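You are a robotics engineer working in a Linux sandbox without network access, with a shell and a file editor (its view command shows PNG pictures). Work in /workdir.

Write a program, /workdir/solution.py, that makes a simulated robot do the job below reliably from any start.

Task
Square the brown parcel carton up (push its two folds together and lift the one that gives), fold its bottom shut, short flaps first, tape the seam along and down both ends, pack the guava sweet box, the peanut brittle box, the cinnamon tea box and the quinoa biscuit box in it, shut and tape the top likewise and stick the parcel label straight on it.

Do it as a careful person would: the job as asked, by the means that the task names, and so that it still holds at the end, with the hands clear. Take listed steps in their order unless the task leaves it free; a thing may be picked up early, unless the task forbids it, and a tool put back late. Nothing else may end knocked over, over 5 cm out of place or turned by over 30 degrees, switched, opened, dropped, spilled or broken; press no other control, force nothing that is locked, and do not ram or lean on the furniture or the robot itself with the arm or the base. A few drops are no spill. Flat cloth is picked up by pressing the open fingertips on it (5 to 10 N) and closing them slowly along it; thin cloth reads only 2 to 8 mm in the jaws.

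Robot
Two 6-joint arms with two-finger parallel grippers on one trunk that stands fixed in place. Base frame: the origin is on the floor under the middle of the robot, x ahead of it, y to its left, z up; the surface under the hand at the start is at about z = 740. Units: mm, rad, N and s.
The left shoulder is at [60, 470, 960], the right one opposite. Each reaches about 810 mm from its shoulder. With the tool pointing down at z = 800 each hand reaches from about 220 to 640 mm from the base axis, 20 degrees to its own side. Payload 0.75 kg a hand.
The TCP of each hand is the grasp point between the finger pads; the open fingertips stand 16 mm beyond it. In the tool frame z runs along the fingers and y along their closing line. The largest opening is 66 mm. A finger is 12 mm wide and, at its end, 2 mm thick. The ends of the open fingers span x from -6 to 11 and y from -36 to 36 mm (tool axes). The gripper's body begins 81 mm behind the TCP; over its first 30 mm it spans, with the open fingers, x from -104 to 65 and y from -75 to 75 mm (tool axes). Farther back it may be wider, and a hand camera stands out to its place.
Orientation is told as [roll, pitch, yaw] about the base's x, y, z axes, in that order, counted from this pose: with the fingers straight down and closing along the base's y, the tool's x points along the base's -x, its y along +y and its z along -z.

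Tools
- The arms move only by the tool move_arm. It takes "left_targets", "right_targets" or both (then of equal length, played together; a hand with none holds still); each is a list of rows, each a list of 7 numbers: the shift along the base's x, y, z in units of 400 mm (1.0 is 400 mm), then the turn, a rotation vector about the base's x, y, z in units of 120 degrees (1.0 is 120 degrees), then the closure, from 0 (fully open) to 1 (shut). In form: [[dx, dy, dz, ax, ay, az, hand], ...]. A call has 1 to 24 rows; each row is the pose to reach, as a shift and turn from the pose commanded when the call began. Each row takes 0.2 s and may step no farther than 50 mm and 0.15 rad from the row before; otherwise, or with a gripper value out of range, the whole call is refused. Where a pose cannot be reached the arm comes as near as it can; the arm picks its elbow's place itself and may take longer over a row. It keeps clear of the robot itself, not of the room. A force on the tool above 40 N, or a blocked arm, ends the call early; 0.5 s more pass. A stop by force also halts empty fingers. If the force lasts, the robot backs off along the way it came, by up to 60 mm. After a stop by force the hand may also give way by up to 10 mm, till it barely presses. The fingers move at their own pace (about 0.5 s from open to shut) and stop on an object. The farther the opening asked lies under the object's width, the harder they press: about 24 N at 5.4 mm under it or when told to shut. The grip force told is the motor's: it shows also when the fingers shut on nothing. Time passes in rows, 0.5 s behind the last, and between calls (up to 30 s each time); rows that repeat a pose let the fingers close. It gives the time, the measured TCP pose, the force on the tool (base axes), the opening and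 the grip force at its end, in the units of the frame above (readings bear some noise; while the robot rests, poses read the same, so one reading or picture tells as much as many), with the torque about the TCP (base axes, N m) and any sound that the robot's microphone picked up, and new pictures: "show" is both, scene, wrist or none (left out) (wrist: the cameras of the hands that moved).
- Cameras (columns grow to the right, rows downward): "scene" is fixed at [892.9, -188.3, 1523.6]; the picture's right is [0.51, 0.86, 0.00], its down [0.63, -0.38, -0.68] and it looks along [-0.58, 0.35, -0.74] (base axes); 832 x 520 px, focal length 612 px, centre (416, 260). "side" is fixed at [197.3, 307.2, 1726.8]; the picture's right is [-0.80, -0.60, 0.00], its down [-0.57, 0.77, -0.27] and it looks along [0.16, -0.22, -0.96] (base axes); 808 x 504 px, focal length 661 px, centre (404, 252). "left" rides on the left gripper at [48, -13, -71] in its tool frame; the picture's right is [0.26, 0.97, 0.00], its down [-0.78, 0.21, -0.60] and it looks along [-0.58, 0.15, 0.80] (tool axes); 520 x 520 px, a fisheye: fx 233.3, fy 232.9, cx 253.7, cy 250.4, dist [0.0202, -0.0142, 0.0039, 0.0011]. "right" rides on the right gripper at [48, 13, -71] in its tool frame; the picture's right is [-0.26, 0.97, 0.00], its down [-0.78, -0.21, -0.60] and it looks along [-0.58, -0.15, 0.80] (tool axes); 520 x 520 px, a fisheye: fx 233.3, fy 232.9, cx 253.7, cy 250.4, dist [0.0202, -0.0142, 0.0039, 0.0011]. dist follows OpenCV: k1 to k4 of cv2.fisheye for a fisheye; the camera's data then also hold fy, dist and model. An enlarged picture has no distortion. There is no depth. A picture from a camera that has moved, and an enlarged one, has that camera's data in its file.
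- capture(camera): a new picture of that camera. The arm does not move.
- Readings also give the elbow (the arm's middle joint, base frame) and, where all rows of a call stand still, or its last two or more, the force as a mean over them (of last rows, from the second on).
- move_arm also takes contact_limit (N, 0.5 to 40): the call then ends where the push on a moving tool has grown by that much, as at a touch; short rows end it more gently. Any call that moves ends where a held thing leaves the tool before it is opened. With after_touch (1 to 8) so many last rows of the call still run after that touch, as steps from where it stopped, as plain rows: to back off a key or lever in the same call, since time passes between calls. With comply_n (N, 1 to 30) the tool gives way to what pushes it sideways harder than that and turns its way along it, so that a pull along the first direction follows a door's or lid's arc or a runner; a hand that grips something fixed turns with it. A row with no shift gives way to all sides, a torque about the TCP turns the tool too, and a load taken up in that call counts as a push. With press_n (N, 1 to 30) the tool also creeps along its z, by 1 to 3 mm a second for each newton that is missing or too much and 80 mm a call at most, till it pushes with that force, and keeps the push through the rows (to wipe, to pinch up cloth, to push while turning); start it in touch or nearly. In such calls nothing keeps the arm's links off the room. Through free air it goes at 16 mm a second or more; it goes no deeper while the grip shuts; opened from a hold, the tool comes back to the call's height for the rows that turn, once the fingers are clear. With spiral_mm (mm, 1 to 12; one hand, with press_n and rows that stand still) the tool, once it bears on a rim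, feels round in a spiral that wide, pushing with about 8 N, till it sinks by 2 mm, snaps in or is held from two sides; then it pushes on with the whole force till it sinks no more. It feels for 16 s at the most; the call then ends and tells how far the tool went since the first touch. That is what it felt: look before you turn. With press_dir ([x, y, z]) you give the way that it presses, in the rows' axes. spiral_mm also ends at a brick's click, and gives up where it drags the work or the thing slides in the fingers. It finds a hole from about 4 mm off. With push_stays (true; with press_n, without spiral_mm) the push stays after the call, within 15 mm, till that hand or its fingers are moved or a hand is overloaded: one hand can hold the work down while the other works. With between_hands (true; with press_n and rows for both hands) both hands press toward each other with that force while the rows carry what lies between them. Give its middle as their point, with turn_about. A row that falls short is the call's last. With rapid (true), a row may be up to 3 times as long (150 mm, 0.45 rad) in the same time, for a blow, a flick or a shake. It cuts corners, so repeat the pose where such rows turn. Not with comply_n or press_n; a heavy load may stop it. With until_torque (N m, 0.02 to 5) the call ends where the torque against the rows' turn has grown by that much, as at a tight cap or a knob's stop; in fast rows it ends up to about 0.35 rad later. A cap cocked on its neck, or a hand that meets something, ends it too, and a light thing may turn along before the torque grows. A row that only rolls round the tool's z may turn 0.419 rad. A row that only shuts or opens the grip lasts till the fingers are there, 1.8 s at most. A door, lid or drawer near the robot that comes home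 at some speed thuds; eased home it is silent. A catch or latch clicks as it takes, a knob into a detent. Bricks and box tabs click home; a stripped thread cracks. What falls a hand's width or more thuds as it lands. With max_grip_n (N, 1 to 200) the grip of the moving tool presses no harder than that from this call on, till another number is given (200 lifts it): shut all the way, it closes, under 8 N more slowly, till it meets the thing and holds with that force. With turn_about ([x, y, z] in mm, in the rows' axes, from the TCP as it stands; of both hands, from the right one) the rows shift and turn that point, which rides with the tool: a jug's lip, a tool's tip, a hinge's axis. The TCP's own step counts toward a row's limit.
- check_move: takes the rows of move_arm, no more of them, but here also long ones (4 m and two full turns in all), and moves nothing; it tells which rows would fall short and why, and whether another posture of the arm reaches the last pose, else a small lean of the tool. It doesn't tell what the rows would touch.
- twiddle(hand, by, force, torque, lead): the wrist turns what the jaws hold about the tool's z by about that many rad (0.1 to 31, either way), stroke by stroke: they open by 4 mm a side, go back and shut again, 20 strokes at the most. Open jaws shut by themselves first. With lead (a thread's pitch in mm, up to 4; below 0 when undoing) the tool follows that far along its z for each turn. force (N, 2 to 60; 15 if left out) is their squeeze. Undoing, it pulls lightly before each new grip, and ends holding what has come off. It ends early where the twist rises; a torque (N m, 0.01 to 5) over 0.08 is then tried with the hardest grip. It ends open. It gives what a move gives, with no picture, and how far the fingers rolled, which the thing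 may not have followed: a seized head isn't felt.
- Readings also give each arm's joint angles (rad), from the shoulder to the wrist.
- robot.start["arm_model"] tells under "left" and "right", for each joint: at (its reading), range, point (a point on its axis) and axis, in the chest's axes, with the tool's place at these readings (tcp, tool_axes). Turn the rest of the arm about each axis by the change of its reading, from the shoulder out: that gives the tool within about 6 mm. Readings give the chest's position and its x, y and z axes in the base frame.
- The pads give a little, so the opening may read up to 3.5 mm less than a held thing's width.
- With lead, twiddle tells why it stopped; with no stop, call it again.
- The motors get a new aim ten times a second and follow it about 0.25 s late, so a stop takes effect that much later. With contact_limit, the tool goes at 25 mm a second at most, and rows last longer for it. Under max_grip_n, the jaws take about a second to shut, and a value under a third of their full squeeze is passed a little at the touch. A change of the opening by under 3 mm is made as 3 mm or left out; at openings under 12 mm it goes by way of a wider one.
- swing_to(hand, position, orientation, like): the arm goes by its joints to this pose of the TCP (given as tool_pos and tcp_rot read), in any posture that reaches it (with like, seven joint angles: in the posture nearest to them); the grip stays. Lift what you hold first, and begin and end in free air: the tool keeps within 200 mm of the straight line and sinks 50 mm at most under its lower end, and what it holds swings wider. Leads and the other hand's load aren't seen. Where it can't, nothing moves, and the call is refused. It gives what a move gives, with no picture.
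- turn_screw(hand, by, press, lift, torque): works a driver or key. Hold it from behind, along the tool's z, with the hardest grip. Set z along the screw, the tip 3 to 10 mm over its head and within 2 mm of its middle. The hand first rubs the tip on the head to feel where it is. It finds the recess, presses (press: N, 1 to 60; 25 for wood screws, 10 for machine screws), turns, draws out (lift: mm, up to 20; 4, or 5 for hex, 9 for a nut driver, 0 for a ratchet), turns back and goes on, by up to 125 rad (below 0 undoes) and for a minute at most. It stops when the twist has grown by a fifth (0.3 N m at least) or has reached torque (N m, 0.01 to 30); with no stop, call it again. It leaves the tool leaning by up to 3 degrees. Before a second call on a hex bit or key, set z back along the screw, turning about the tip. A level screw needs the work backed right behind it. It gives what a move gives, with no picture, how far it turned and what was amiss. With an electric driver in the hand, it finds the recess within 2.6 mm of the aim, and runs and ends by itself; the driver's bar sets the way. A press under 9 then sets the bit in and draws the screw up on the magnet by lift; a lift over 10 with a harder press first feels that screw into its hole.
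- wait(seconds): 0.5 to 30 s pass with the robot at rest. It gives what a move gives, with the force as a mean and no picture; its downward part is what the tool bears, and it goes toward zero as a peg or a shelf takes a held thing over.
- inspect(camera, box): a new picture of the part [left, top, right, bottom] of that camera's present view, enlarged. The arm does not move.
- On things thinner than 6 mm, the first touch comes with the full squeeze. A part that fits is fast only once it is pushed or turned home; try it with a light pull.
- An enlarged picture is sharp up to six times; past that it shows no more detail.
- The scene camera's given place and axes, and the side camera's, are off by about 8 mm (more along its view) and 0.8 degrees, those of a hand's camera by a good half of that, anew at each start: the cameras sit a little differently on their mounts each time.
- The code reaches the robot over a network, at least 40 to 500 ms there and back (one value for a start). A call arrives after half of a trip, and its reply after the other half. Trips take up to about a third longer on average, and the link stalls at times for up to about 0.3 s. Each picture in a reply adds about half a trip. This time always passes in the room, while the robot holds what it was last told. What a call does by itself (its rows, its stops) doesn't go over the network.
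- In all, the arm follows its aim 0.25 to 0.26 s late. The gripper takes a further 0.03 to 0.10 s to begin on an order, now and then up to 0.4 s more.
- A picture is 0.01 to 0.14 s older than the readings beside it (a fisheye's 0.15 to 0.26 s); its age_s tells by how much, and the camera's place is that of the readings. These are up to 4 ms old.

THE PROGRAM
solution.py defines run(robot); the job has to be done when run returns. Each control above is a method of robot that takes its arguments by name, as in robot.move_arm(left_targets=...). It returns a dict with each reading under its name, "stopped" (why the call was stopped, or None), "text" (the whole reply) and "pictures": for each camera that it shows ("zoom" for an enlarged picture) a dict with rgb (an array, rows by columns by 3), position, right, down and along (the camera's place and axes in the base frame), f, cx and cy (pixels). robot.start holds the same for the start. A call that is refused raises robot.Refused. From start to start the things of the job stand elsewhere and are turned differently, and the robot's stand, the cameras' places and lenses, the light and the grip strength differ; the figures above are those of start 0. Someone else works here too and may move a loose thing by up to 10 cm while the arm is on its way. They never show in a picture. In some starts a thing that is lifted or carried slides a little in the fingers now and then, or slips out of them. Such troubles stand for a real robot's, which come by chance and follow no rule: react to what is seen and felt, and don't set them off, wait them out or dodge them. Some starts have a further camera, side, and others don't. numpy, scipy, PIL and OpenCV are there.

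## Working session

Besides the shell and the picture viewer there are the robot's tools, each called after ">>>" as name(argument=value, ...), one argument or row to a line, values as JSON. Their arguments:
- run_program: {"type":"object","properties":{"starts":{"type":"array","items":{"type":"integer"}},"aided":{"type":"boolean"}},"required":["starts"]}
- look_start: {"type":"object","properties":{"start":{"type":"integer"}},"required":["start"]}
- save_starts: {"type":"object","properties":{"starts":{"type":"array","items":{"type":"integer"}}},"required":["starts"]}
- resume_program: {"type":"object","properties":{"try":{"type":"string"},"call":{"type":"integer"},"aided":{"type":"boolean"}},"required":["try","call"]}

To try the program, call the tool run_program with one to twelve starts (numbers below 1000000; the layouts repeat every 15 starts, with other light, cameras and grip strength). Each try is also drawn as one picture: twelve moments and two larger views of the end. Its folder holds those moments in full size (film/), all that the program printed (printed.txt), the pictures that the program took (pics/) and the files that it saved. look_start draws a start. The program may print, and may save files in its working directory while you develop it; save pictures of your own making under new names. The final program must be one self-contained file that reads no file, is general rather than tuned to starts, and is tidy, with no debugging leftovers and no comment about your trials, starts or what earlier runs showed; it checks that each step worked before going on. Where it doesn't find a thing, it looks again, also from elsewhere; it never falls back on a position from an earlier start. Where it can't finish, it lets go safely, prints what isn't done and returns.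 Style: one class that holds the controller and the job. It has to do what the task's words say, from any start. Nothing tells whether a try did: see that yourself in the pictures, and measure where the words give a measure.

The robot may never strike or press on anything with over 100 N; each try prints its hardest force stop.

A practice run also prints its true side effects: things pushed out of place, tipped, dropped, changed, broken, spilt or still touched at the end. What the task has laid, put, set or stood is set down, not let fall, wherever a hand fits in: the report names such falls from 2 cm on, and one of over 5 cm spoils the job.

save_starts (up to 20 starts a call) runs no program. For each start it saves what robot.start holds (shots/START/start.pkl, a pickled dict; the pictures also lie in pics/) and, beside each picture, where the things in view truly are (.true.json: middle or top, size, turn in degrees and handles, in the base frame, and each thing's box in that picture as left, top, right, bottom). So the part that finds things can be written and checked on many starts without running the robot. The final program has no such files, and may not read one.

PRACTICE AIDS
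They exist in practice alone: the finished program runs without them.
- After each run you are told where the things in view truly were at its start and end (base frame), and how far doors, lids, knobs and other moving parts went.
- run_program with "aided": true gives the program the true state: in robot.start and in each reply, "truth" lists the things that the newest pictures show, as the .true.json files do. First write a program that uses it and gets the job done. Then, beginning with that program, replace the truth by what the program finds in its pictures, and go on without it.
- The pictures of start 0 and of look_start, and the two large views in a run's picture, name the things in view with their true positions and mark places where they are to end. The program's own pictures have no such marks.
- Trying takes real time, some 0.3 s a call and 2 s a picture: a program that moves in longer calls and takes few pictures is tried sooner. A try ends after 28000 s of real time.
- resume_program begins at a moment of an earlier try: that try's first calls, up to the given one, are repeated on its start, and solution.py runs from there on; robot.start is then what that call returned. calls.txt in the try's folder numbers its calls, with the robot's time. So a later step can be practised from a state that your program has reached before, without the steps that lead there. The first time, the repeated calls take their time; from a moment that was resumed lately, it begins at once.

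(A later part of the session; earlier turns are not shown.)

View /workdir/v/m.png

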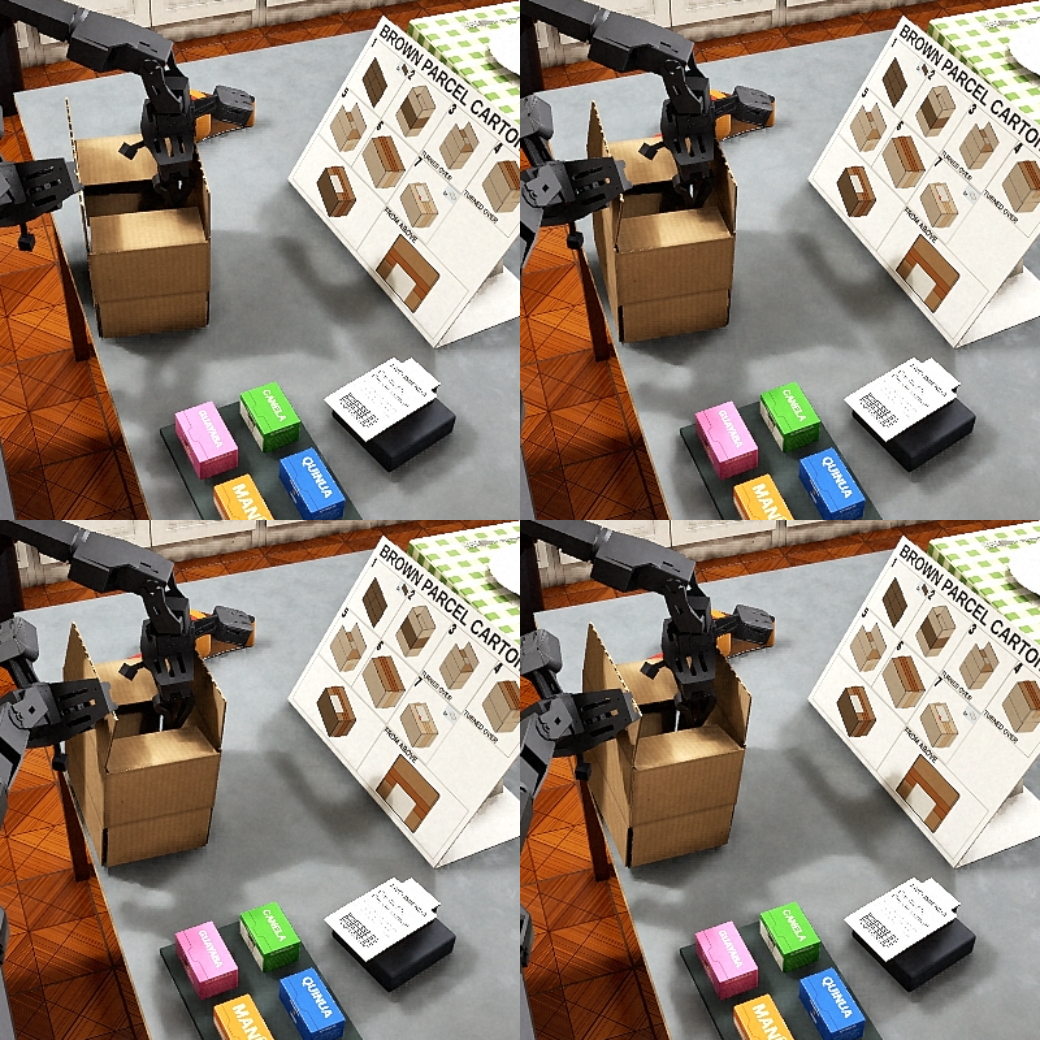

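```bash
cd /workdir && wc -l src/*.py && cat src/00_head.py
```

```text
  292 src/00_head.py
  432 src/10_control.py
  159 src/15_sight.py
   40 src/20_survey.py
  293 src/30_carton.py
  125 src/40_tape.py
  151 src/50_pack.py
   74 src/60_run.py
 1566 total
"""Square, tape, pack, close and label a parcel carton with two arms.

Lengths are mm, forces N and angles rad unless a name or a docstring says degrees.
A pose is a pair (position, rotation matrix) in the base frame.
"""
from collections import namedtuple
from itertools import product

import cv2
import numpy as np
from scipy import ndimage
from scipy.sparse import csgraph
from scipy.spatial.transform import Rotation

HANDS = ("left", "right")
X, Y, Z = np.eye(3)
DOWN = np.diag([-1.0, 1.0, -1.0])
TABLE = 740.0

# Arm: link lengths, joint ranges and the stiffness of the joint servos (N mm / rad).
UPPER_ARM = np.array([59.55, 0.0, 300.0])
UPPER_LENGTH = float(np.linalg.norm(UPPER_ARM))
STRAIGHT = float(np.arctan2(UPPER_ARM[0], UPPER_ARM[2]))
FOREARM, HAND_LENGTH, FINGERTIP = 300.0, 199.8, 16.0
JOINT_RANGE = np.array([[-3.05, 3.05], [-1.81, 1.22], [0.04, 3.10],
                        [-3.05, 3.05], [-1.83, 2.19], [-3.05, 3.05]])
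STIFFNESS = np.array([86.0, 330.0, 220.0, 48.0, 105.0, 30.0]) * 1e3
# The arm's weight, lumped at elbow, wrist and tool; the share of it that sags each joint and that
# comes back as friction; and the joints' friction without load (N mm).
WEIGHTS = np.array([8.0, 7.7, 3.7])
SAG, DRAG, FRICTION = np.array([[0, 0.9, 0.5, 0.4, 0.4, 0], [0, 0.42, 0, 0, 0, 0], [130, 1400, 1600, 100, 450, 80]])
OPEN, SHUT = 0.0, 1.0
TIP = np.array([3.0, 0.0, FINGERTIP])
# Balls that enclose a finger (beside its pad) and the rest of the hand: x, y, z in the tool frame, radius.
FINGER_BALLS = np.array([[3, 1, 13, 4], [3, 3, 5, 7], [2, 7, -8, 10], [1, 10, -20, 13], [1, 14, -33, 16],
                         [0, 18, -56, 22]], float)
HAND_BALLS = np.array([[x, y, -87, 21] for x in (-7, 7) for y in (-58, -29, 29, 58)]
                      + [[0, 0, -115, 38], [0, 0, -155, 34], [0, 0, -200, 34], [50, 0, -75, 18],
                         [-45, 0, -125, 20], [-82, 0, -125, 32]], float)

CAMERA = np.array([48.0, 0.0, -71.0])
# Poses to look from at the start: x, y, z, lean, the way it leans and the hand's turn about the upright (degrees).
TOUR = {"left": [(330, 330, 1060, 0, 0, 0), (400, 600, 930, 0, 0, 0), (330, 560, 960, 35, -70, -40),
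                 (420, 430, 930, 25, 180, -100), (470, 280, 900, 20, -60, -130), (400, 150, 920, 40, -70, -60),
                 (480, 200, 900, 30, 0, 10), (440, 380, 920, 25, 80, 80), (340, 250, 1000, 10, 180, 30)],
        "right": [(330, -260, 1040, 0, 0, 0), (350, -130, 920, 0, 0, 0), (440, -100, 930, 35, 40, 60),
                  (480, -200, 900, 20, 100, 130), (400, -280, 900, 30, 90, 90), (330, -330, 930, 20, 180, 30),
                  (450, -260, 900, 25, -40, -50), (400, -180, 900, 15, 180, -20), (330, -200, 1000, 15, 60, 40)]}

GOODS = {"guava sweet box": (80, 50, 38), "peanut brittle box": (75, 45, 35),
         "cinnamon tea box": (70, 50, 40), "quinoa biscuit box": (80, 45, 36)}
BOARD, CARTON_FLOOR = 9.0, 8.0
# Hue and its tolerance (degrees) and least saturation; the label is white.
COLOURS = {"carton": (38, 17, 0.2), "gun": (0, 13, 0.3), "label": None,
           "guava sweet box": (324, 20, 0.17), "peanut brittle box": (34, 14, 0.45),
           "cinnamon tea box": (105, 30, 0.3), "quinoa biscuit box": (214, 20, 0.3)}

# Carton: x runs across the seam, away from the robot, and y along it, to the left.
# A place is (x, y, degrees). STATION is where both hands reach all flaps and both ends of the seam.
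STATION = np.array([415.0, 258.0, -12.0])
PACKING = np.array([430.0, 328.0, -12.0])
FLAPS = {"left": (0, 1), "right": (0, -1), "far": (1, 0), "near": (-1, 0)}
FLAP = 76.0
# How far the carton moves to the right as it opens.
DRIFT = 25.0
UPRIGHT, INVERTED = 103.0, 177.0
# Angle of a flap (degrees), how far from its crease a fingertip pushes it, and the force a long flap takes.
FLAP_ARC = ((0, 62, 2), (10, 61, 6), (20, 60, 7), (30, 58, 6), (45, 56, 5), (60, 53, 4), (75, 51, 3), (90, 49, 3))
# Where the creased flaps come to rest (degrees).
SHORT_REST, LONG_REST = 73, 50

# Tape gun: x runs from the middle of the handle toward the roller, z along the roll's axle.
GUN_GRASP, GUN_HUB, GUN_ROLLER = np.array([[36, 0, 29], [124, 28, 55], [230, -32, 29]])
GUN_BALLS = np.array([[151, 28, 29, 34], [97, 28, 29, 34], [124, 55, 29, 34], [124, 1, 29, 34], [230, -32, 41, 17],
                      [230, -32, 17, 17], [190, -9, 29, 30]], float)
# How it hangs in the hand: the grasp's shift along x and z, and its droop and twist (degrees).
GUN_HOLD = np.array([-4.0, -2.0, 53.0, 0.0])
GUN_WEIGHT = 3.5
# The label's height on its feeder, and how far from the seam its middle is to lie.
LABEL_HEIGHT, LABEL_SPOT = 75.0, -33.0

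Step = namedtuple("Step", "p R grip push joints", defaults=(None,) * 5)
Step.__doc__ = """A waypoint of one hand. None keeps the last value; push is the force that the hand is
to exert there; with joints (True or a posture) the way there is straight in joint space."""

Box = namedtuple("Box", "centre axes half")

Held = namedtuple("Held", "name width down origin")
Held.__doc__ = "A thing in a hand, the way that is down for it in the tool frame, and the waypoints it was taken by."

Trouble = RuntimeError


def vec(*values):
    return np.array(values, float)


def unit(v):
    v = np.asarray(v, float)
    return v / np.linalg.norm(v, axis=-1, keepdims=True)


def turn(axis, degrees):
    return Rotation.from_rotvec(unit(axis) * np.radians(degrees)).as_matrix()


def rotvec(R):
    return Rotation.from_matrix(R).as_rotvec()


def from_rotvec(v):
    return Rotation.from_rotvec(v).as_matrix()


def heading(degrees):
    return vec(np.cos(np.radians(degrees)), np.sin(np.radians(degrees)), 0.0)


def bearing(v):
    return float(np.degrees(np.arctan2(v[1], v[0])))


def wrap(degrees, period=360.0):
    return (degrees + period / 2) % period - period / 2


def leaning(toward, degrees):
    """The direction that leans from straight down toward a level direction."""
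    return unit(toward) * np.sin(np.radians(degrees)) - Z * np.cos(np.radians(degrees))


def tool_axes(z, x=None, y=None):
    """The tool orientation with the fingers along z and its x or y as near as can be to the one given."""
    z = unit(z)
    if x is not None:
        x = unit(x - z * (z @ x))
        return np.stack([x, np.cross(z, x), z], 1)
    y = unit(y - z * (z @ y))
    return np.stack([np.cross(y, z), y, z], 1)


def slanted(lean, way, roll):
    """The tool orientation that leans toward a bearing; with no roll the camera is on the upper side."""
    return turn(Z, way) @ turn(Y, -lean) @ turn(Z, roll + 180) @ DOWN


def about(axis, angle):
    c, s = np.cos(angle), np.sin(angle)
    R = np.eye(3)
    i, j = (axis + 1) % 3, (axis + 2) % 3
    R[i, i], R[i, j], R[j, i], R[j, j] = c, -s, s, c
    return R


def side_of(hand):
    return -1.0 if hand == "left" else 1.0


def within_range(q, margin=0.0):
    return q is not None and bool(np.all(q > JOINT_RANGE[:, 0] + margin) and np.all(q < JOINT_RANGE[:, 1] - margin))


def shortest_way(postures, free):
    """The shortest chain from the first posture to the second whose legs are all free; None if none is found."""
    postures, checked = np.array(postures), set()
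    cost = np.linalg.norm((postures[:, None] - postures) * vec(2, 2, 1.5, 1, 1, 0.5), axis=2) + 0.2
    for _ in range(1500):
        following, chain = csgraph.dijkstra(cost, indices=1, return_predecessors=True)[1], [0]
        if following[0] < 0:
            break
        while chain[-1] != 1:
            chain.append(following[chain[-1]])
        for i, j in zip(chain, chain[1:]):
            if (i, j) not in checked and not free(postures[i], postures[j]):
                cost[i, j] = cost[j, i] = np.inf
                break
            checked.add((i, j))
        else:
            return list(postures[chain])
    return None


def reaching(point, R, spot=TIP, **more):
    """The waypoint that brings a spot of the tool frame, the fingertips unless told, to a point."""
    return Step(point - R @ spot, R, **more)


def level_box(centre, yaw, size):
    return Box(np.asarray(centre, float), turn(Z, yaw), np.asarray(size, float) / 2)


def distance_to(boxes, points):
    """How far each of some points is from the nearest of some boxes; less than 0 inside one."""
    d = np.array([np.abs((points - box.centre) @ box.axes) - box.half for box in boxes])
    return (np.linalg.norm(np.maximum(d, 0), axis=-1) + np.minimum(d.max(-1), 0)).min(0)


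def project(view, points):
    """Pixel coordinates (pixel middles at whole numbers) of points in a view."""
    d = (np.asarray(points, float) - view["p"]) @ view["R"]
    if view["dist"] is None:
        scale = 1 / np.maximum(d[..., 2], 1e-6)
    else:
        r = np.hypot(d[..., 0], d[..., 1]) + 1e-9
        angle = np.arctan2(r, d[..., 2])
        scale = angle * np.polyval([*view["dist"][::-1], 1.0], np.minimum(angle, 1.7) ** 2) / r
    return view["centre"] + view["focal"] * d[..., :2] * scale[..., None]


def camera_rays(view, pixels):
    """Unit rays through pixels, in the camera's own axes."""
    m = (np.asarray(pixels, float) - view["centre"]) / view["focal"]
    if view["dist"] is None:
        return unit(np.concatenate([m, np.ones_like(m[..., :1])], -1))
    r = np.linalg.norm(m, axis=-1, keepdims=True) + 1e-9
    angle = r
    for _ in range(8):
        angle = r / np.polyval([*view["dist"][::-1], 1.0], angle ** 2)
    return np.concatenate([np.sin(angle) * m / r, np.cos(angle)], -1)


def placed(place, points):
    """Points of a thing's own frame, whose origin is on the table, in the base frame."""
    return vec(place[0], place[1], TABLE) + points @ about(2, np.radians(place[2])).T


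def bounds(place, shape):
    """The upright box that encloses a shape and reaches down to the table."""
    low, high = shape.min((0, 1)) * vec(1, 1, 0), shape.max((0, 1))
    return level_box(placed(place, (low + high) / 2), place[2], high - low)


def sheet(corner, side, other):
    """The outline of a parallelogram. A shape is an array of such outlines."""
    f = np.linspace(0, 1, 6, endpoint=False)[:, None]
    return corner + np.vstack([f * side, side + f * other, other + (1 - f) * side, (1 - f) * other])


def block(low, high):
    low, high = vec(*low), vec(*high)
    edges = np.diag(high - low)
    return np.array([sheet(corner, sign * edges[i - 1], sign * edges[i - 2])
                     for i in range(3) for corner, sign in ((low, 1), (high, -1))])


def tube_shape(angle, length=253.0):
    """The carton lying, with its walls at an angle (degrees); cut short, its far end is shut."""
    c, s = np.cos(np.radians(angle)), np.sin(np.radians(angle))
    corner, floor, wall, out = vec(-126.5, 110 + 75 * c, 4), -220 * Y, vec(0, -150 * c, 150 * s), vec(0, 4 * s, 4 * c)
    return np.array([sheet(corner + shift - side / 70, length * X, side * 36 / 35) for shift, side in
                     ((-4 * Z, floor), (wall + 4 * Z, floor), (out, wall), (floor - out, wall))]
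                    + [sheet(corner + length * X, wall, floor)] * (length < 253))


def on_flap(flap, angle, radius, along=0.0):
    """A point of a flap's outer face, from the middle of the rim, and that face's normal."""
    out = vec(*FLAPS[flap], 0)
    c, s = np.cos(np.radians(angle)), np.sin(np.radians(angle))
    crease = out * vec(77, 112, 0) - 3.5 * abs(out[1]) * Z + along * np.abs(np.cross(Z, out))
    normal = c * out + s * Z
    return crease + radius * (c * Z - s * out) + 2 * normal, normal


def standing_shape(height, left, right, far, near):
    """The carton standing, with the angles (degrees) of its upper flaps."""
    faces = list(block((-79, -114, 0), (79, 114, height)))
    for flap, angle in zip(FLAPS, (left, right, far, near)):
        half = 74 if flap in HANDS else 110
        corner, edge, end = (on_flap(flap, angle, *where)[0] for where in ((0, -half), (FLAP, -half), (0, half)))
        faces.append(sheet(corner + height * Z, edge - corner, end - corner))
    return np.array(faces)


def goods_shape(name, foot):
    length, width, height = GOODS[name]
    return block((-length / 2, -width / 2, foot), (length / 2, width / 2, foot + height))


def label_shape(height):
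    return sheet(vec(-57, -38, height), 114 * X, 76 * Y)[None]


def gun_in_hand(hold):
    """The gun's origin and axes in the tool frame."""
    axes = turn(Y, -hold[2]) @ turn(X, 180) @ turn(Z, hold[3])
    return -axes @ (GUN_GRASP + vec(hold[0], 0, hold[1])), axes


GUN_HANDLE = block((-64, -10.5, 15), (64, 10.5, 43.5))
BULK = {"gun": [GUN_HANDLE, block((64, -26, 0), (180, 82, 58)), block((170, -45, 0), (243, 20, 58))],
        "label": [label_shape(LABEL_HEIGHT), block((-33, -55, 0), (85, 55, LABEL_HEIGHT))]}
```

```bash
cd /workdir && cat src/10_control.py
```

```text
class ParcelPacker:
    def __init__(self, robot):
        self.robot = robot
        self.reading = robot.start
        self.zero = {h: np.zeros(6) for h in HANDS}
        self.shift = {h: np.zeros(3) for h in HANDS}
        self.mount = {h: np.zeros(6) for h in HANDS}
        self.grip = {h: OPEN for h in HANDS}
        self.push = {h: np.zeros(3) for h in HANDS}
        self.slack = {h: np.zeros(6) for h in HANDS}
        self.trim = {h: np.zeros(6) for h in HANDS}
        self.aim = {h: self.joints(h) for h in HANDS}
        self.command = {h: self.read_pose(h) for h in HANDS}
        self.synced = {h: False for h in HANDS}
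        self.load = {h: np.zeros((0, 4)) for h in HANDS}
        self.tint = {h: np.ones(3) for h in HANDS}
        self.places, self.shapes = {}, {}
        self.rim, self.hold, self.holding, self.packed, self.trail = 0.0, GUN_HOLD, {}, [], []
        self.things = {"table": [level_box((800, 0, TABLE - 200), 0, (1200, 3000, 400))],
                       "stand": [level_box((-30, 0, 733), 0, (420, 1200, 200))]}
        self.keep_off(625.0)

    # ------------------------------------------------------------------ kinematics

    def shoulder(self, hand):
        return vec(60.0, -470.0 * side_of(hand), 960.0) + self.shift[hand]

    def arm_chain(self, hand, q):
        """Points on and directions of the six joint axes, and the tool's pose."""
        s = side_of(hand)
        waist = about(2, s * q[0])
        elbow = self.shoulder(hand) + waist @ about(1, q[1]) @ UPPER_ARM
        fore = waist @ about(1, q[1] + q[2] - np.pi / 2)
        wrist = elbow + FOREARM * fore[:, 0]
        rolled = fore @ about(0, s * q[3])
        last = rolled @ about(1, q[4]) @ about(0, s * q[5])
        points = np.array([self.shoulder(hand), self.shoulder(hand), elbow, wrist, wrist, wrist])
        axes = np.array([s * Z, waist[:, 1], waist[:, 1], s * fore[:, 0], rolled[:, 1], s * last[:, 0]])
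        return points, axes, wrist + HAND_LENGTH * last[:, 0], last @ about(1, np.pi / 2)

    def forward(self, hand, q):
        return self.arm_chain(hand, q)[2:]

    def jacobian(self, hand, q):
        points, axes, p, _ = self.arm_chain(hand, q)
        return np.vstack([np.cross(axes, p - points).T, axes.T])

    def inverse(self, hand, p, R, near=None):
        """Elbow-up joint angles for a pose (nearest to a posture, else with the least forearm roll)."""
        s = side_of(hand)
        w = p - HAND_LENGTH * R[:, 2] - self.shoulder(hand)
        upper, reach = UPPER_LENGTH, np.linalg.norm(w)
        if not 60 < reach < upper + FOREARM - 0.2:
            return None
        waist = np.arctan2(w[1], w[0])
        lift = (np.arctan2(np.hypot(w[0], w[1]), w[2]) - STRAIGHT
                - np.arccos((upper ** 2 + reach ** 2 - FOREARM ** 2) / (2 * upper * reach)))
        bend = np.pi + STRAIGHT - np.arccos((upper ** 2 + FOREARM ** 2 - reach ** 2) / (2 * upper * FOREARM))
        M = (about(2, waist) @ about(1, lift + bend - np.pi / 2)).T @ R @ about(1, -np.pi / 2)
        postures = []
        for f in (1, -1):
            q = vec(s * waist, lift, bend, s * np.arctan2(f * M[1, 0], -f * M[2, 0]),
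                    f * np.arccos(np.clip(M[0, 0], -1, 1)), s * np.arctan2(f * M[0, 1], f * M[0, 2]))
            if near is not None:
                q[[3, 5]] += 2 * np.pi * np.round((near - q)[[3, 5]] / (2 * np.pi))
            postures.append(q)
        return min(postures, key=lambda q: abs(q[3]) if near is None else np.abs(q - near).sum())

    def motor_pose(self, hand, q):
        """The pose that the robot reads at some motor angles."""
        p, R = self.forward(hand, q)
        return p - self.shift[hand], R

    # ------------------------------------------------------------------ readings

    def call(self, name, **arguments):
        try:
            reply = getattr(self.robot, name)(**arguments)
        except self.robot.Refused as refusal:
            raise Trouble(f"the robot refuses a call ({refusal})") from None
        if "left_tool_pos" in reply:
            self.reading = reply
        return reply

    def read_pose(self, hand):
        angles = self.reading[hand + "_tcp_rot"]
        return vec(*self.reading[hand + "_tool_pos"]), Rotation.from_euler("xyz", angles).as_matrix() @ DOWN

    def read_joints(self, hand):
        q = vec(*self.reading[hand + "_joint angles"])[[0, 1, 3, 4, 5, 6]]
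        for _ in range(2):
            p, R = self.motor_pose(hand, q)
            told_p, told_R = self.read_pose(hand)
            J = self.jacobian(hand, q) * vec(1, 1, 1, 200, 200, 200)[:, None]
            gap = np.r_[told_p - p, 200 * rotvec(told_R @ R.T)]
            q = q + np.linalg.solve(J.T @ J + 400 * np.eye(6), J.T @ gap)
        return q

    def joints(self, hand):
        return self.read_joints(hand) + self.zero[hand]

    def pose(self, hand):
        """Where the tool truly is."""
        return self.forward(hand, self.joints(hand))

    def aimed(self, hand):
        """Where the tool was last sent."""
        return self.forward(hand, self.aim[hand])

    def lag(self, hand):
        return self.pose(hand)[0] - self.aimed(hand)[0]

    def width(self, hand):
        return self.reading[hand + "_grip_width"]

    # ------------------------------------------------------------------ motion

    def motor_aim(self, hand, q, slack, push):
        """The motor angles that bring the joints to q against sag, friction and a force on the tool."""
        points, axes, p, _ = self.arm_chain(hand, q)
        weight = sum(np.cross(axes, lump - points)[:, 2] * force * (np.arange(6) < carriers)
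                     for lump, force, carriers in zip((points[2], points[3], p), WEIGHTS, (2, 3, 6)))
        torque = self.jacobian(hand, q)[:3].T @ push + SAG * weight + (FRICTION + DRAG * np.abs(weight)) * slack
        return q - self.zero[hand] + torque / STIFFNESS + self.trim[hand]

    def trace(self, hand, q, step, fractions):
        """The postures at some fractions of the way from q to a waypoint; None if one is out of reach."""
        p0, R0 = self.forward(hand, q)
        p1 = p0 if step.p is None else step.p
        R1 = R0 if step.R is None else step.R
        if step.joints is not None:
            goal = self.inverse(hand, p1, R1) if step.joints is True else step.joints
            return [q + (goal - q) * f for f in fractions] if within_range(goal) else None
        spin, way = rotvec(R1 @ R0.T), []
        for f in fractions:
            q = self.inverse(hand, p0 + (p1 - p0) * f, from_rotvec(spin * f) @ R0, q)
            if not within_range(q):
                return None
            way.append(q)
        return way

    def plan(self, paths, pace, spin):
        """Cuts the waypoints of one or both hands into rows of (posture, grip, push)."""
        rows = {h: [(self.aim[h], self.grip[h], self.push[h])] for h in paths}
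        for i in range(max(map(len, paths.values()))):
            steps = {h: path[i] if i < len(path) else Step() for h, path in paths.items()}
            count = 1
            for h, step in steps.items():
                q, _, push = rows[h][-1]
                way = self.trace(h, q, step, np.linspace(0, 1, 9))
                if way is None:
                    raise Trouble(f"the {h} hand cannot reach {np.round(step.p if step.p is not None else 0)}")
                for a, b in zip(way, way[1:]):
                    (pa, Ra), (pb, Rb) = self.forward(h, a), self.forward(h, b)
                    count = max(count, 8 * np.linalg.norm(pb - pa) / pace, 8 * np.abs(b - a).max() / 0.25,
                                8 * np.linalg.norm(rotvec(Rb @ Ra.T)) / spin)
                if step.push is not None:
                    count = max(count, np.linalg.norm(step.push - push) / 4)
            fractions = np.linspace(0, 1, int(np.ceil(count - 1e-3)) + 1)[1:]
            for h, step in steps.items():
                q, grip, push = rows[h][-1]
                way = self.trace(h, q, step, fractions)
                if way is None:
                    raise Trouble(f"the {h} hand cannot follow its way")
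                end = push if step.push is None else step.push
                rows[h] += [(q, grip if step.grip is None else step.grip, push + (end - push) * f)
                            for q, f in zip(way, fractions)]
        return {h: r[1:] for h, r in rows.items()}

    def move(self, left=None, right=None, pace=30.0, spin=0.11, dwell=0, **options):
        """Moves along waypoints at pace mm and spin rad a row. Raises Trouble if it is stopped."""
        paths = {h: [p] if isinstance(p, Step) else list(p) for h, p in zip(HANDS, (left, right)) if p is not None}
        rows = self.plan(paths, pace, spin)
        rows = {h: r + r[-1:] * dwell for h, r in rows.items()}
        total = len(next(iter(rows.values())))
        size = int(np.ceil(total / np.ceil(total / 22)))
        for i in range(0, total, size):
            self.play({h: r[i:i + size] for h, r in rows.items()}, options)

    def play(self, rows, options):
        targets, ends = {}, {}
        for h, path in rows.items():
            (p0, R0), q0, slack = self.command[h], self.aim[h], self.slack[h]
            last_p, last_R = p0, R0
            targets[h + "_targets"] = []
            for q, grip, push in path:
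                slack, q0 = np.clip(slack + (q - q0) / 0.003, -1, 1), q
                p, R = self.motor_pose(h, self.motor_aim(h, q, slack, push))
                shift, spin = p - last_p, rotvec(R @ last_R.T)
                last_p = last_p + shift * min(1.0, 49 / (np.linalg.norm(shift) + 1e-9))
                last_R = from_rotvec(spin * min(1.0, 0.147 / (np.linalg.norm(spin) + 1e-9))) @ last_R
                targets[h + "_targets"].append(
                    [*map(float, (last_p - p0) / 400), *map(float, rotvec(last_R @ R0.T) / np.radians(120)), float(grip)])
            ends[h] = (last_p, last_R), slack
        reply = self.call("move_arm", **targets, **options)
        reached = not reply["stopped"] and "out of reach" not in reply["text"]
        self.trail.append({h: [(self.aim[h], self.grip[h], self.push[h]), *path] for h, path in rows.items()})
        for h, path in rows.items():
            self.aim[h], self.grip[h], self.push[h] = path[-1]
            self.command[h], self.slack[h] = ends[h]
            if not reached:
                self.aim[h], self.push[h] = self.joints(h), np.zeros(3)
                self.command[h], self.synced[h] = self.read_pose(h), False
        if not reached:
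            raise Trouble(f"a move was cut short ({reply['stopped'] or 'out of reach'})")

    def sync(self, hand):
        """In free air: makes the robot's commanded pose known exactly."""
        if self.synced[hand]:
            return
        q = self.motor_aim(hand, self.aim[hand], self.slack[hand], np.zeros(3))
        p, R = self.motor_pose(hand, q)
        try:
            self.call("swing_to", hand=hand, position=p.tolist(), like=np.insert(q, 2, 0.0).tolist(),
                      orientation=Rotation.from_matrix(R @ DOWN).as_euler("xyz").tolist())
        except Trouble:
            return
        self.command[hand], self.synced[hand] = (p, R), True

    # ------------------------------------------------------------------ clearance

    def balls(self, hand, q, grip, fingers=True, loaded=True):
        """Balls (x, y, z, radius) that enclose an arm and what it holds."""
        points, _, p, R = self.arm_chain(hand, q)
        finger = FINGER_BALLS[0 if fingers else 4:] + vec(0, 33 * (1 - grip), 0, 0)
        tool = np.vstack([finger, finger * vec(1, -1, 1, 1), HAND_BALLS] + [self.load[hand]] * loaded)
        links = [[*(a + (b - a) * f), 34] for a, b in (points[1:3], points[2:4]) for f in (0.4, 0.6, 0.8, 1.0)]
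        return np.vstack([np.c_[p + tool[:, :3] @ R.T, tool[:, 3]], links])

    def keep_off(self, x):
        """Marks the table beyond the work as taken."""
        self.things["background"] = [level_box((x + 300, 250, 900), 0, (600, 500, 450))]

    def clearances(self, hand, q, grip=None, skip=(), fingers=True):
        """How near an arm in a posture comes to each known thing, to the other arm, and to tilting its load over."""
        mine = self.balls(hand, q, self.grip[hand] if grip is None else grip, fingers)
        gaps = {name: (distance_to(boxes, mine[:, :3]) - mine[:, 3]).min()
                for name, boxes in self.things.items() if name not in skip}
        base = level_box(self.shoulder(hand) - 60 * Z, 0, (170, 170, 170))
        gaps["shoulder"] = (distance_to([base], mine[:-8, :3]) - mine[:-8, 3]).min()
        if hand in self.holding:
            gaps["tilt"] = -80 - 200 * self.forward(hand, q)[1][2] @ self.holding[hand].down
        other = HANDS[hand == "left"]
        if other not in skip:
            its = self.balls(other, self.aim[other], self.grip[other])
            gaps[other] = (np.linalg.norm(mine[:, None, :3] - its[:, :3], axis=2) - mine[:, 3:] - its[:, 3]).min()
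        return gaps

    def postures(self, hand, steps, samples=3):
        """For each posture of the wrist in which some waypoints can be followed, the postures on the way."""
        plain = self.inverse(hand, steps[0].p, steps[0].R)
        if plain is None:
            return
        flipped = np.r_[plain[:3], wrap(plain[3] + np.pi, 2 * np.pi), -plain[4], wrap(plain[5] + np.pi, 2 * np.pi)]
        for start in filter(within_range, (plain, flipped)):
            way = [start]
            for step in steps[1:]:
                more = self.trace(hand, way[-1], step, np.linspace(0, 1, samples + 1)[1:])
                if more is None:
                    break
                way += more
            else:
                yield np.array(way)

    def ease(self, hand, steps):
        """How far (in mm, more or less) a way stays from the arm's limits, and its postures."""
        best = -np.inf, -np.inf, None
        for way in self.postures(hand, steps):
            limits = np.minimum(way - JOINT_RANGE[:, 0], JOINT_RANGE[:, 1] - way).min()
            stretch = (UPPER_LENGTH + FOREARM) * (1 - np.cos((way[:, 2].min() - STRAIGHT) / 2))
            margin = min(150 * limits, stretch, 150 * (np.abs(way[:, 4]).min() - 0.1), 40.0)
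            merit = min(margin, 20) - 2 * np.abs(way[0] - self.aim[hand] * (hand in self.holding))[3:].max()
            best = max(best, (merit, margin, way), key=lambda entry: entry[0])
        return best[1:]

    def room(self, hand, steps, skip=(), grip=None, fingers=False, beat=-np.inf):
        """How far a way stays from the arm's limits and from other things; only the first if that's under beat."""
        score, way = self.ease(hand, steps)
        if score <= beat:
            return score
        return min(score, *(min(self.clearances(hand, q, grip, skip, fingers).values()) for q in way[::-2]))

    def choose(self, hand, path, forms, enough=15.0, **more):
        """The first form in which a path has enough room, else the one in which it has most."""
        best = -3.0, None
        for form in forms:
            best = max(best, (self.room(hand, path(form), beat=best[0], **more), form), key=lambda pair: pair[0])
            if best[0] >= enough:
                break
        if best[1] is None:
            raise Trouble(f"the {hand} hand has no room for its next move")
        return best[1]

    def route(self, hand, step, skip=(), then=()):
        """Waypoints of a short way through free air to a pose from which further ones can be followed."""
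        way = self.ease(hand, [step, *then])[1]
        if way is None:
            raise Trouble(f"the {hand} hand cannot reach {np.round(step.p)}")
        grip, dice = min(self.grip[hand], self.grip[hand] if step.grip is None else step.grip), np.random.default_rng(0)

        def gaps(q):
            return vec(*self.clearances(hand, q, grip, skip).values())

        def clear(q):
            """The room that is asked for grows with the distance from the two ends."""
            p = self.forward(hand, q)[0]
            wanted = np.min([room - 2 + widening * np.linalg.norm(p - end) for end, room in funnels], 0)
            return np.all(gaps(q) >= np.minimum(wanted, 30))

        def free(a, b):
            fractions = dice.permutation(np.linspace(0, 1, 3 + int(np.abs(b - a).max() / 0.05)))
            return all(clear(a + (b - a) * f) for f in fractions)

        ends, stops = [self.aim[hand], way[0]], [self.inverse(hand, vec(300, -400 * side_of(hand), 1150), DOWN)]
        funnels = [(self.forward(hand, q)[0], gaps(q)) for q in ends]
        for q in ends:
            p, R = self.forward(hand, q)
            inward = unit((self.shoulder(hand) - p) * vec(1, 1, 0))
            found = (self.inverse(hand, p + up * Z + back * way, R, q) for way in (inward, -R[:, 2])
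                     for up, back in ((30, 0), (0, 40), (60, 0), (110, 0), (180, 0), (260, 0), (110, 70), (200, 120)))
            stops += filter(within_range, found)
        for count, widening in ((0, 0.25), (100, 0.25), (300, 0.15), (500, 0.0)):
            more = [a + (b - a) * dice.random(6) + dice.normal(0, 0.1 + count / 1500, 6)
                    for a, b in dice.choice(ends + stops, (count, 2))]
            way = shortest_way(ends + [q for q in stops + more if within_range(q, 0.03) and clear(q)], free)
            if way:
                leg = way[-2] - way[-1]
                slowing = [way[-1] + leg * rest / np.abs(leg).max() for rest in (0.1, 0.05, 0.02) if rest < np.abs(leg).max()]
                return [Step(grip=step.grip, joints=q) for q in (*np.repeat(way[1:-1], 2, 0), *slowing, way[-1])]
        raise Trouble(f"the {hand} hand finds no free way to {np.round(step.p)}")

    def travel(self, hand, steps, skip=()):
        """Goes through free air to the first of some waypoints, ready to follow the others."""
        self.trim[hand] = np.zeros(6)
        self.sync(hand)
        try:
            self.move(**{hand: self.route(hand, steps[0], skip, steps[1:])}, dwell=2)
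        finally:
            self.trail = [{h: path for h, path in rows.items() if h != hand} for rows in self.trail if set(rows) != {hand}]
        if np.abs(self.aim[hand] - self.joints(hand)).max() > 0.3:
            self.aim[hand], self.synced[hand] = self.joints(hand), False
            raise Trouble(f"the {hand} arm has come into another posture")
        self.trim[hand] = np.clip(self.aim[hand] - self.joints(hand), -0.02, 0.02) * (1 if hand in self.holding else 0.4)

    def settle(self, hand, before, step):
        """In free air: comes from one waypoint to another again and again, till the hand arrives where it is sent."""
        for _ in range(5):
            self.move(**{hand: [before, step]}, pace=8, dwell=2)
            if np.abs(self.lag(hand) * vec(0.5, 0.5, 1)).max() < 0.8:
                return
            if self.lag(hand)[2] > 9:
                raise Trouble(f"the {hand} hand has come down on something")
            self.trim[hand] = self.trim[hand] + self.aim[hand] - self.joints(hand)

    def feel_table(self, hand, above, down):
        """Presses the fingertips on the table, and corrects the arm's height by where they come to rest."""
        self.move(**{hand: [above, down._replace(push=-5 * Z)]}, pace=8, dwell=3)
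        if abs(self.lag(hand)[2]) < 5:
            self.shift[hand] = self.shift[hand] - self.lag(hand)[2] * Z
        self.move(**{hand: above._replace(push=0 * Z)}, pace=8)

    # ------------------------------------------------------------------ cameras

    def look(self, hand):
        """A picture of a hand's camera, placed where that camera truly is."""
        picture = self.call("capture", camera=hand)["pictures"][hand]
        p, R = self.read_pose(hand)
        u, _, vt = np.linalg.svd(np.stack([picture[k] for k in ("right", "down", "along")], 1))
        view = dict(hand=hand, rgb=picture["rgb"], q=self.read_joints(hand),
                    on_tool=(R.T @ (picture["position"] - p), R.T @ u @ vt),
                    focal=vec(picture["f"], picture["fy"]), centre=vec(picture["cx"], picture["cy"]) - 0.5,
                    dist=list(picture["dist"]),
                    arms=[(h, self.read_joints(h), 1 - self.width(h) / 66) for h in HANDS])
        return self.place(view)

    def place(self, view):
        p, R = self.forward(view["hand"], view["q"] + self.zero[view["hand"]])
        mount = self.mount[view["hand"]]
        view["tool"] = p, R
        view["p"] = p + R @ (view["on_tool"][0] + mount[:3])
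        view["R"] = R @ from_rotvec(mount[3:]) @ view["on_tool"][1]
        return view

    def calibrate(self, views):
        """Fits the joints' zero points and the cameras' mounts to the features that the views share.
        The tool's position is taken to read true straight ahead of each shoulder."""
        sift, found = cv2.SIFT_create(1800, contrastThreshold=0.02), []
        for view in views:
            grey = cv2.resize(cv2.cvtColor(view["rgb"], cv2.COLOR_RGB2GRAY), None, fx=2, fy=2,
                              interpolation=cv2.INTER_CUBIC)
            keys, marks = sift.detectAndCompute(grey, None)
            pixels = (np.array([k.pt for k in keys]) - 0.75) / 2
            found.append((pixels, camera_rays(view, pixels), np.sqrt(marks / marks.sum(1, keepdims=True))))
        first, second, rays_a, rays_b = [], [], [], []
        for i, (pixels, rays, marks) in enumerate(found):
            for j, (pixels_j, rays_j, marks_j) in enumerate(found[:i]):
                if np.linalg.norm(views[i]["p"] - views[j]["p"]) < 25:
                    continue
                likeness = marks @ marks_j.T
                best = likeness.argmax(1)
                gaps = np.sqrt(np.maximum(2 - 2 * np.partition(likeness, -2, axis=1)[:, -2:], 1e-6))
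                good = np.flatnonzero((gaps[:, 1] < 0.75 * gaps[:, 0])
                                      & (likeness.argmax(0)[best] == np.arange(len(best)))
                                      & (np.linalg.norm(pixels - pixels_j[best], axis=1) > 4))
                first += [i] * len(good)
                second += [j] * len(good)
                rays_a.append(rays[good])
                rays_b.append(rays_j[best[good]])
        rays_a, rays_b, first, second = np.vstack(rays_a), np.vstack(rays_b), np.array(first), np.array(second)
        spread = np.tile(np.r_[np.radians([0.4, 0.4, 0.4, 2, 2, 2]), 3, 3, 3, np.radians([0.4, 0.4, 0.4])], 2)

        ahead = {h: self.inverse(h, self.shoulder(h) + vec(380, 0, -110), DOWN) for h in HANDS}

        def misfit(x):
            for h, part in zip(HANDS, (x * spread).reshape(2, 12)):
                self.zero[h], self.mount[h] = part[:6], part[6:]
                self.shift[h] = self.forward(h, ahead[h])[0] - self.forward(h, ahead[h] + self.zero[h])[0]
            places, axes = (np.array([self.place(v)[k] for v in views]) for k in "pR")
            a = np.einsum("nij,nj->ni", axes[first], rays_a)
            b = np.einsum("nij,nj->ni", axes[second], rays_b)
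            base = unit(places[second] - places[first])
            na, nb = np.cross(base, a), np.cross(base, b)
            return (na * b).sum(1) / np.sqrt((na ** 2).sum(1) + (nb ** 2).sum(1) + 1e-4)

        x = np.zeros(24)
        for scale in (0.06, 0.04, 0.03, 0.02, 0.015, 0.01, 0.007, 0.005, 0.003, 0.002, 0.002, 0.002, 0.002):
            r = misfit(x)
            J = np.stack([(misfit(x + 1e-3 * e) - r) / 1e-3 for e in np.eye(24)], 1)
            weight = 0.3 / (1 + (r / scale) ** 2) ** 2 / scale ** 2
            x = x - np.linalg.solve(J.T @ (J * weight[:, None]) + np.eye(24), J.T @ (weight * r) + x)
        return int((np.abs(misfit(x)) < 0.003).sum())
```

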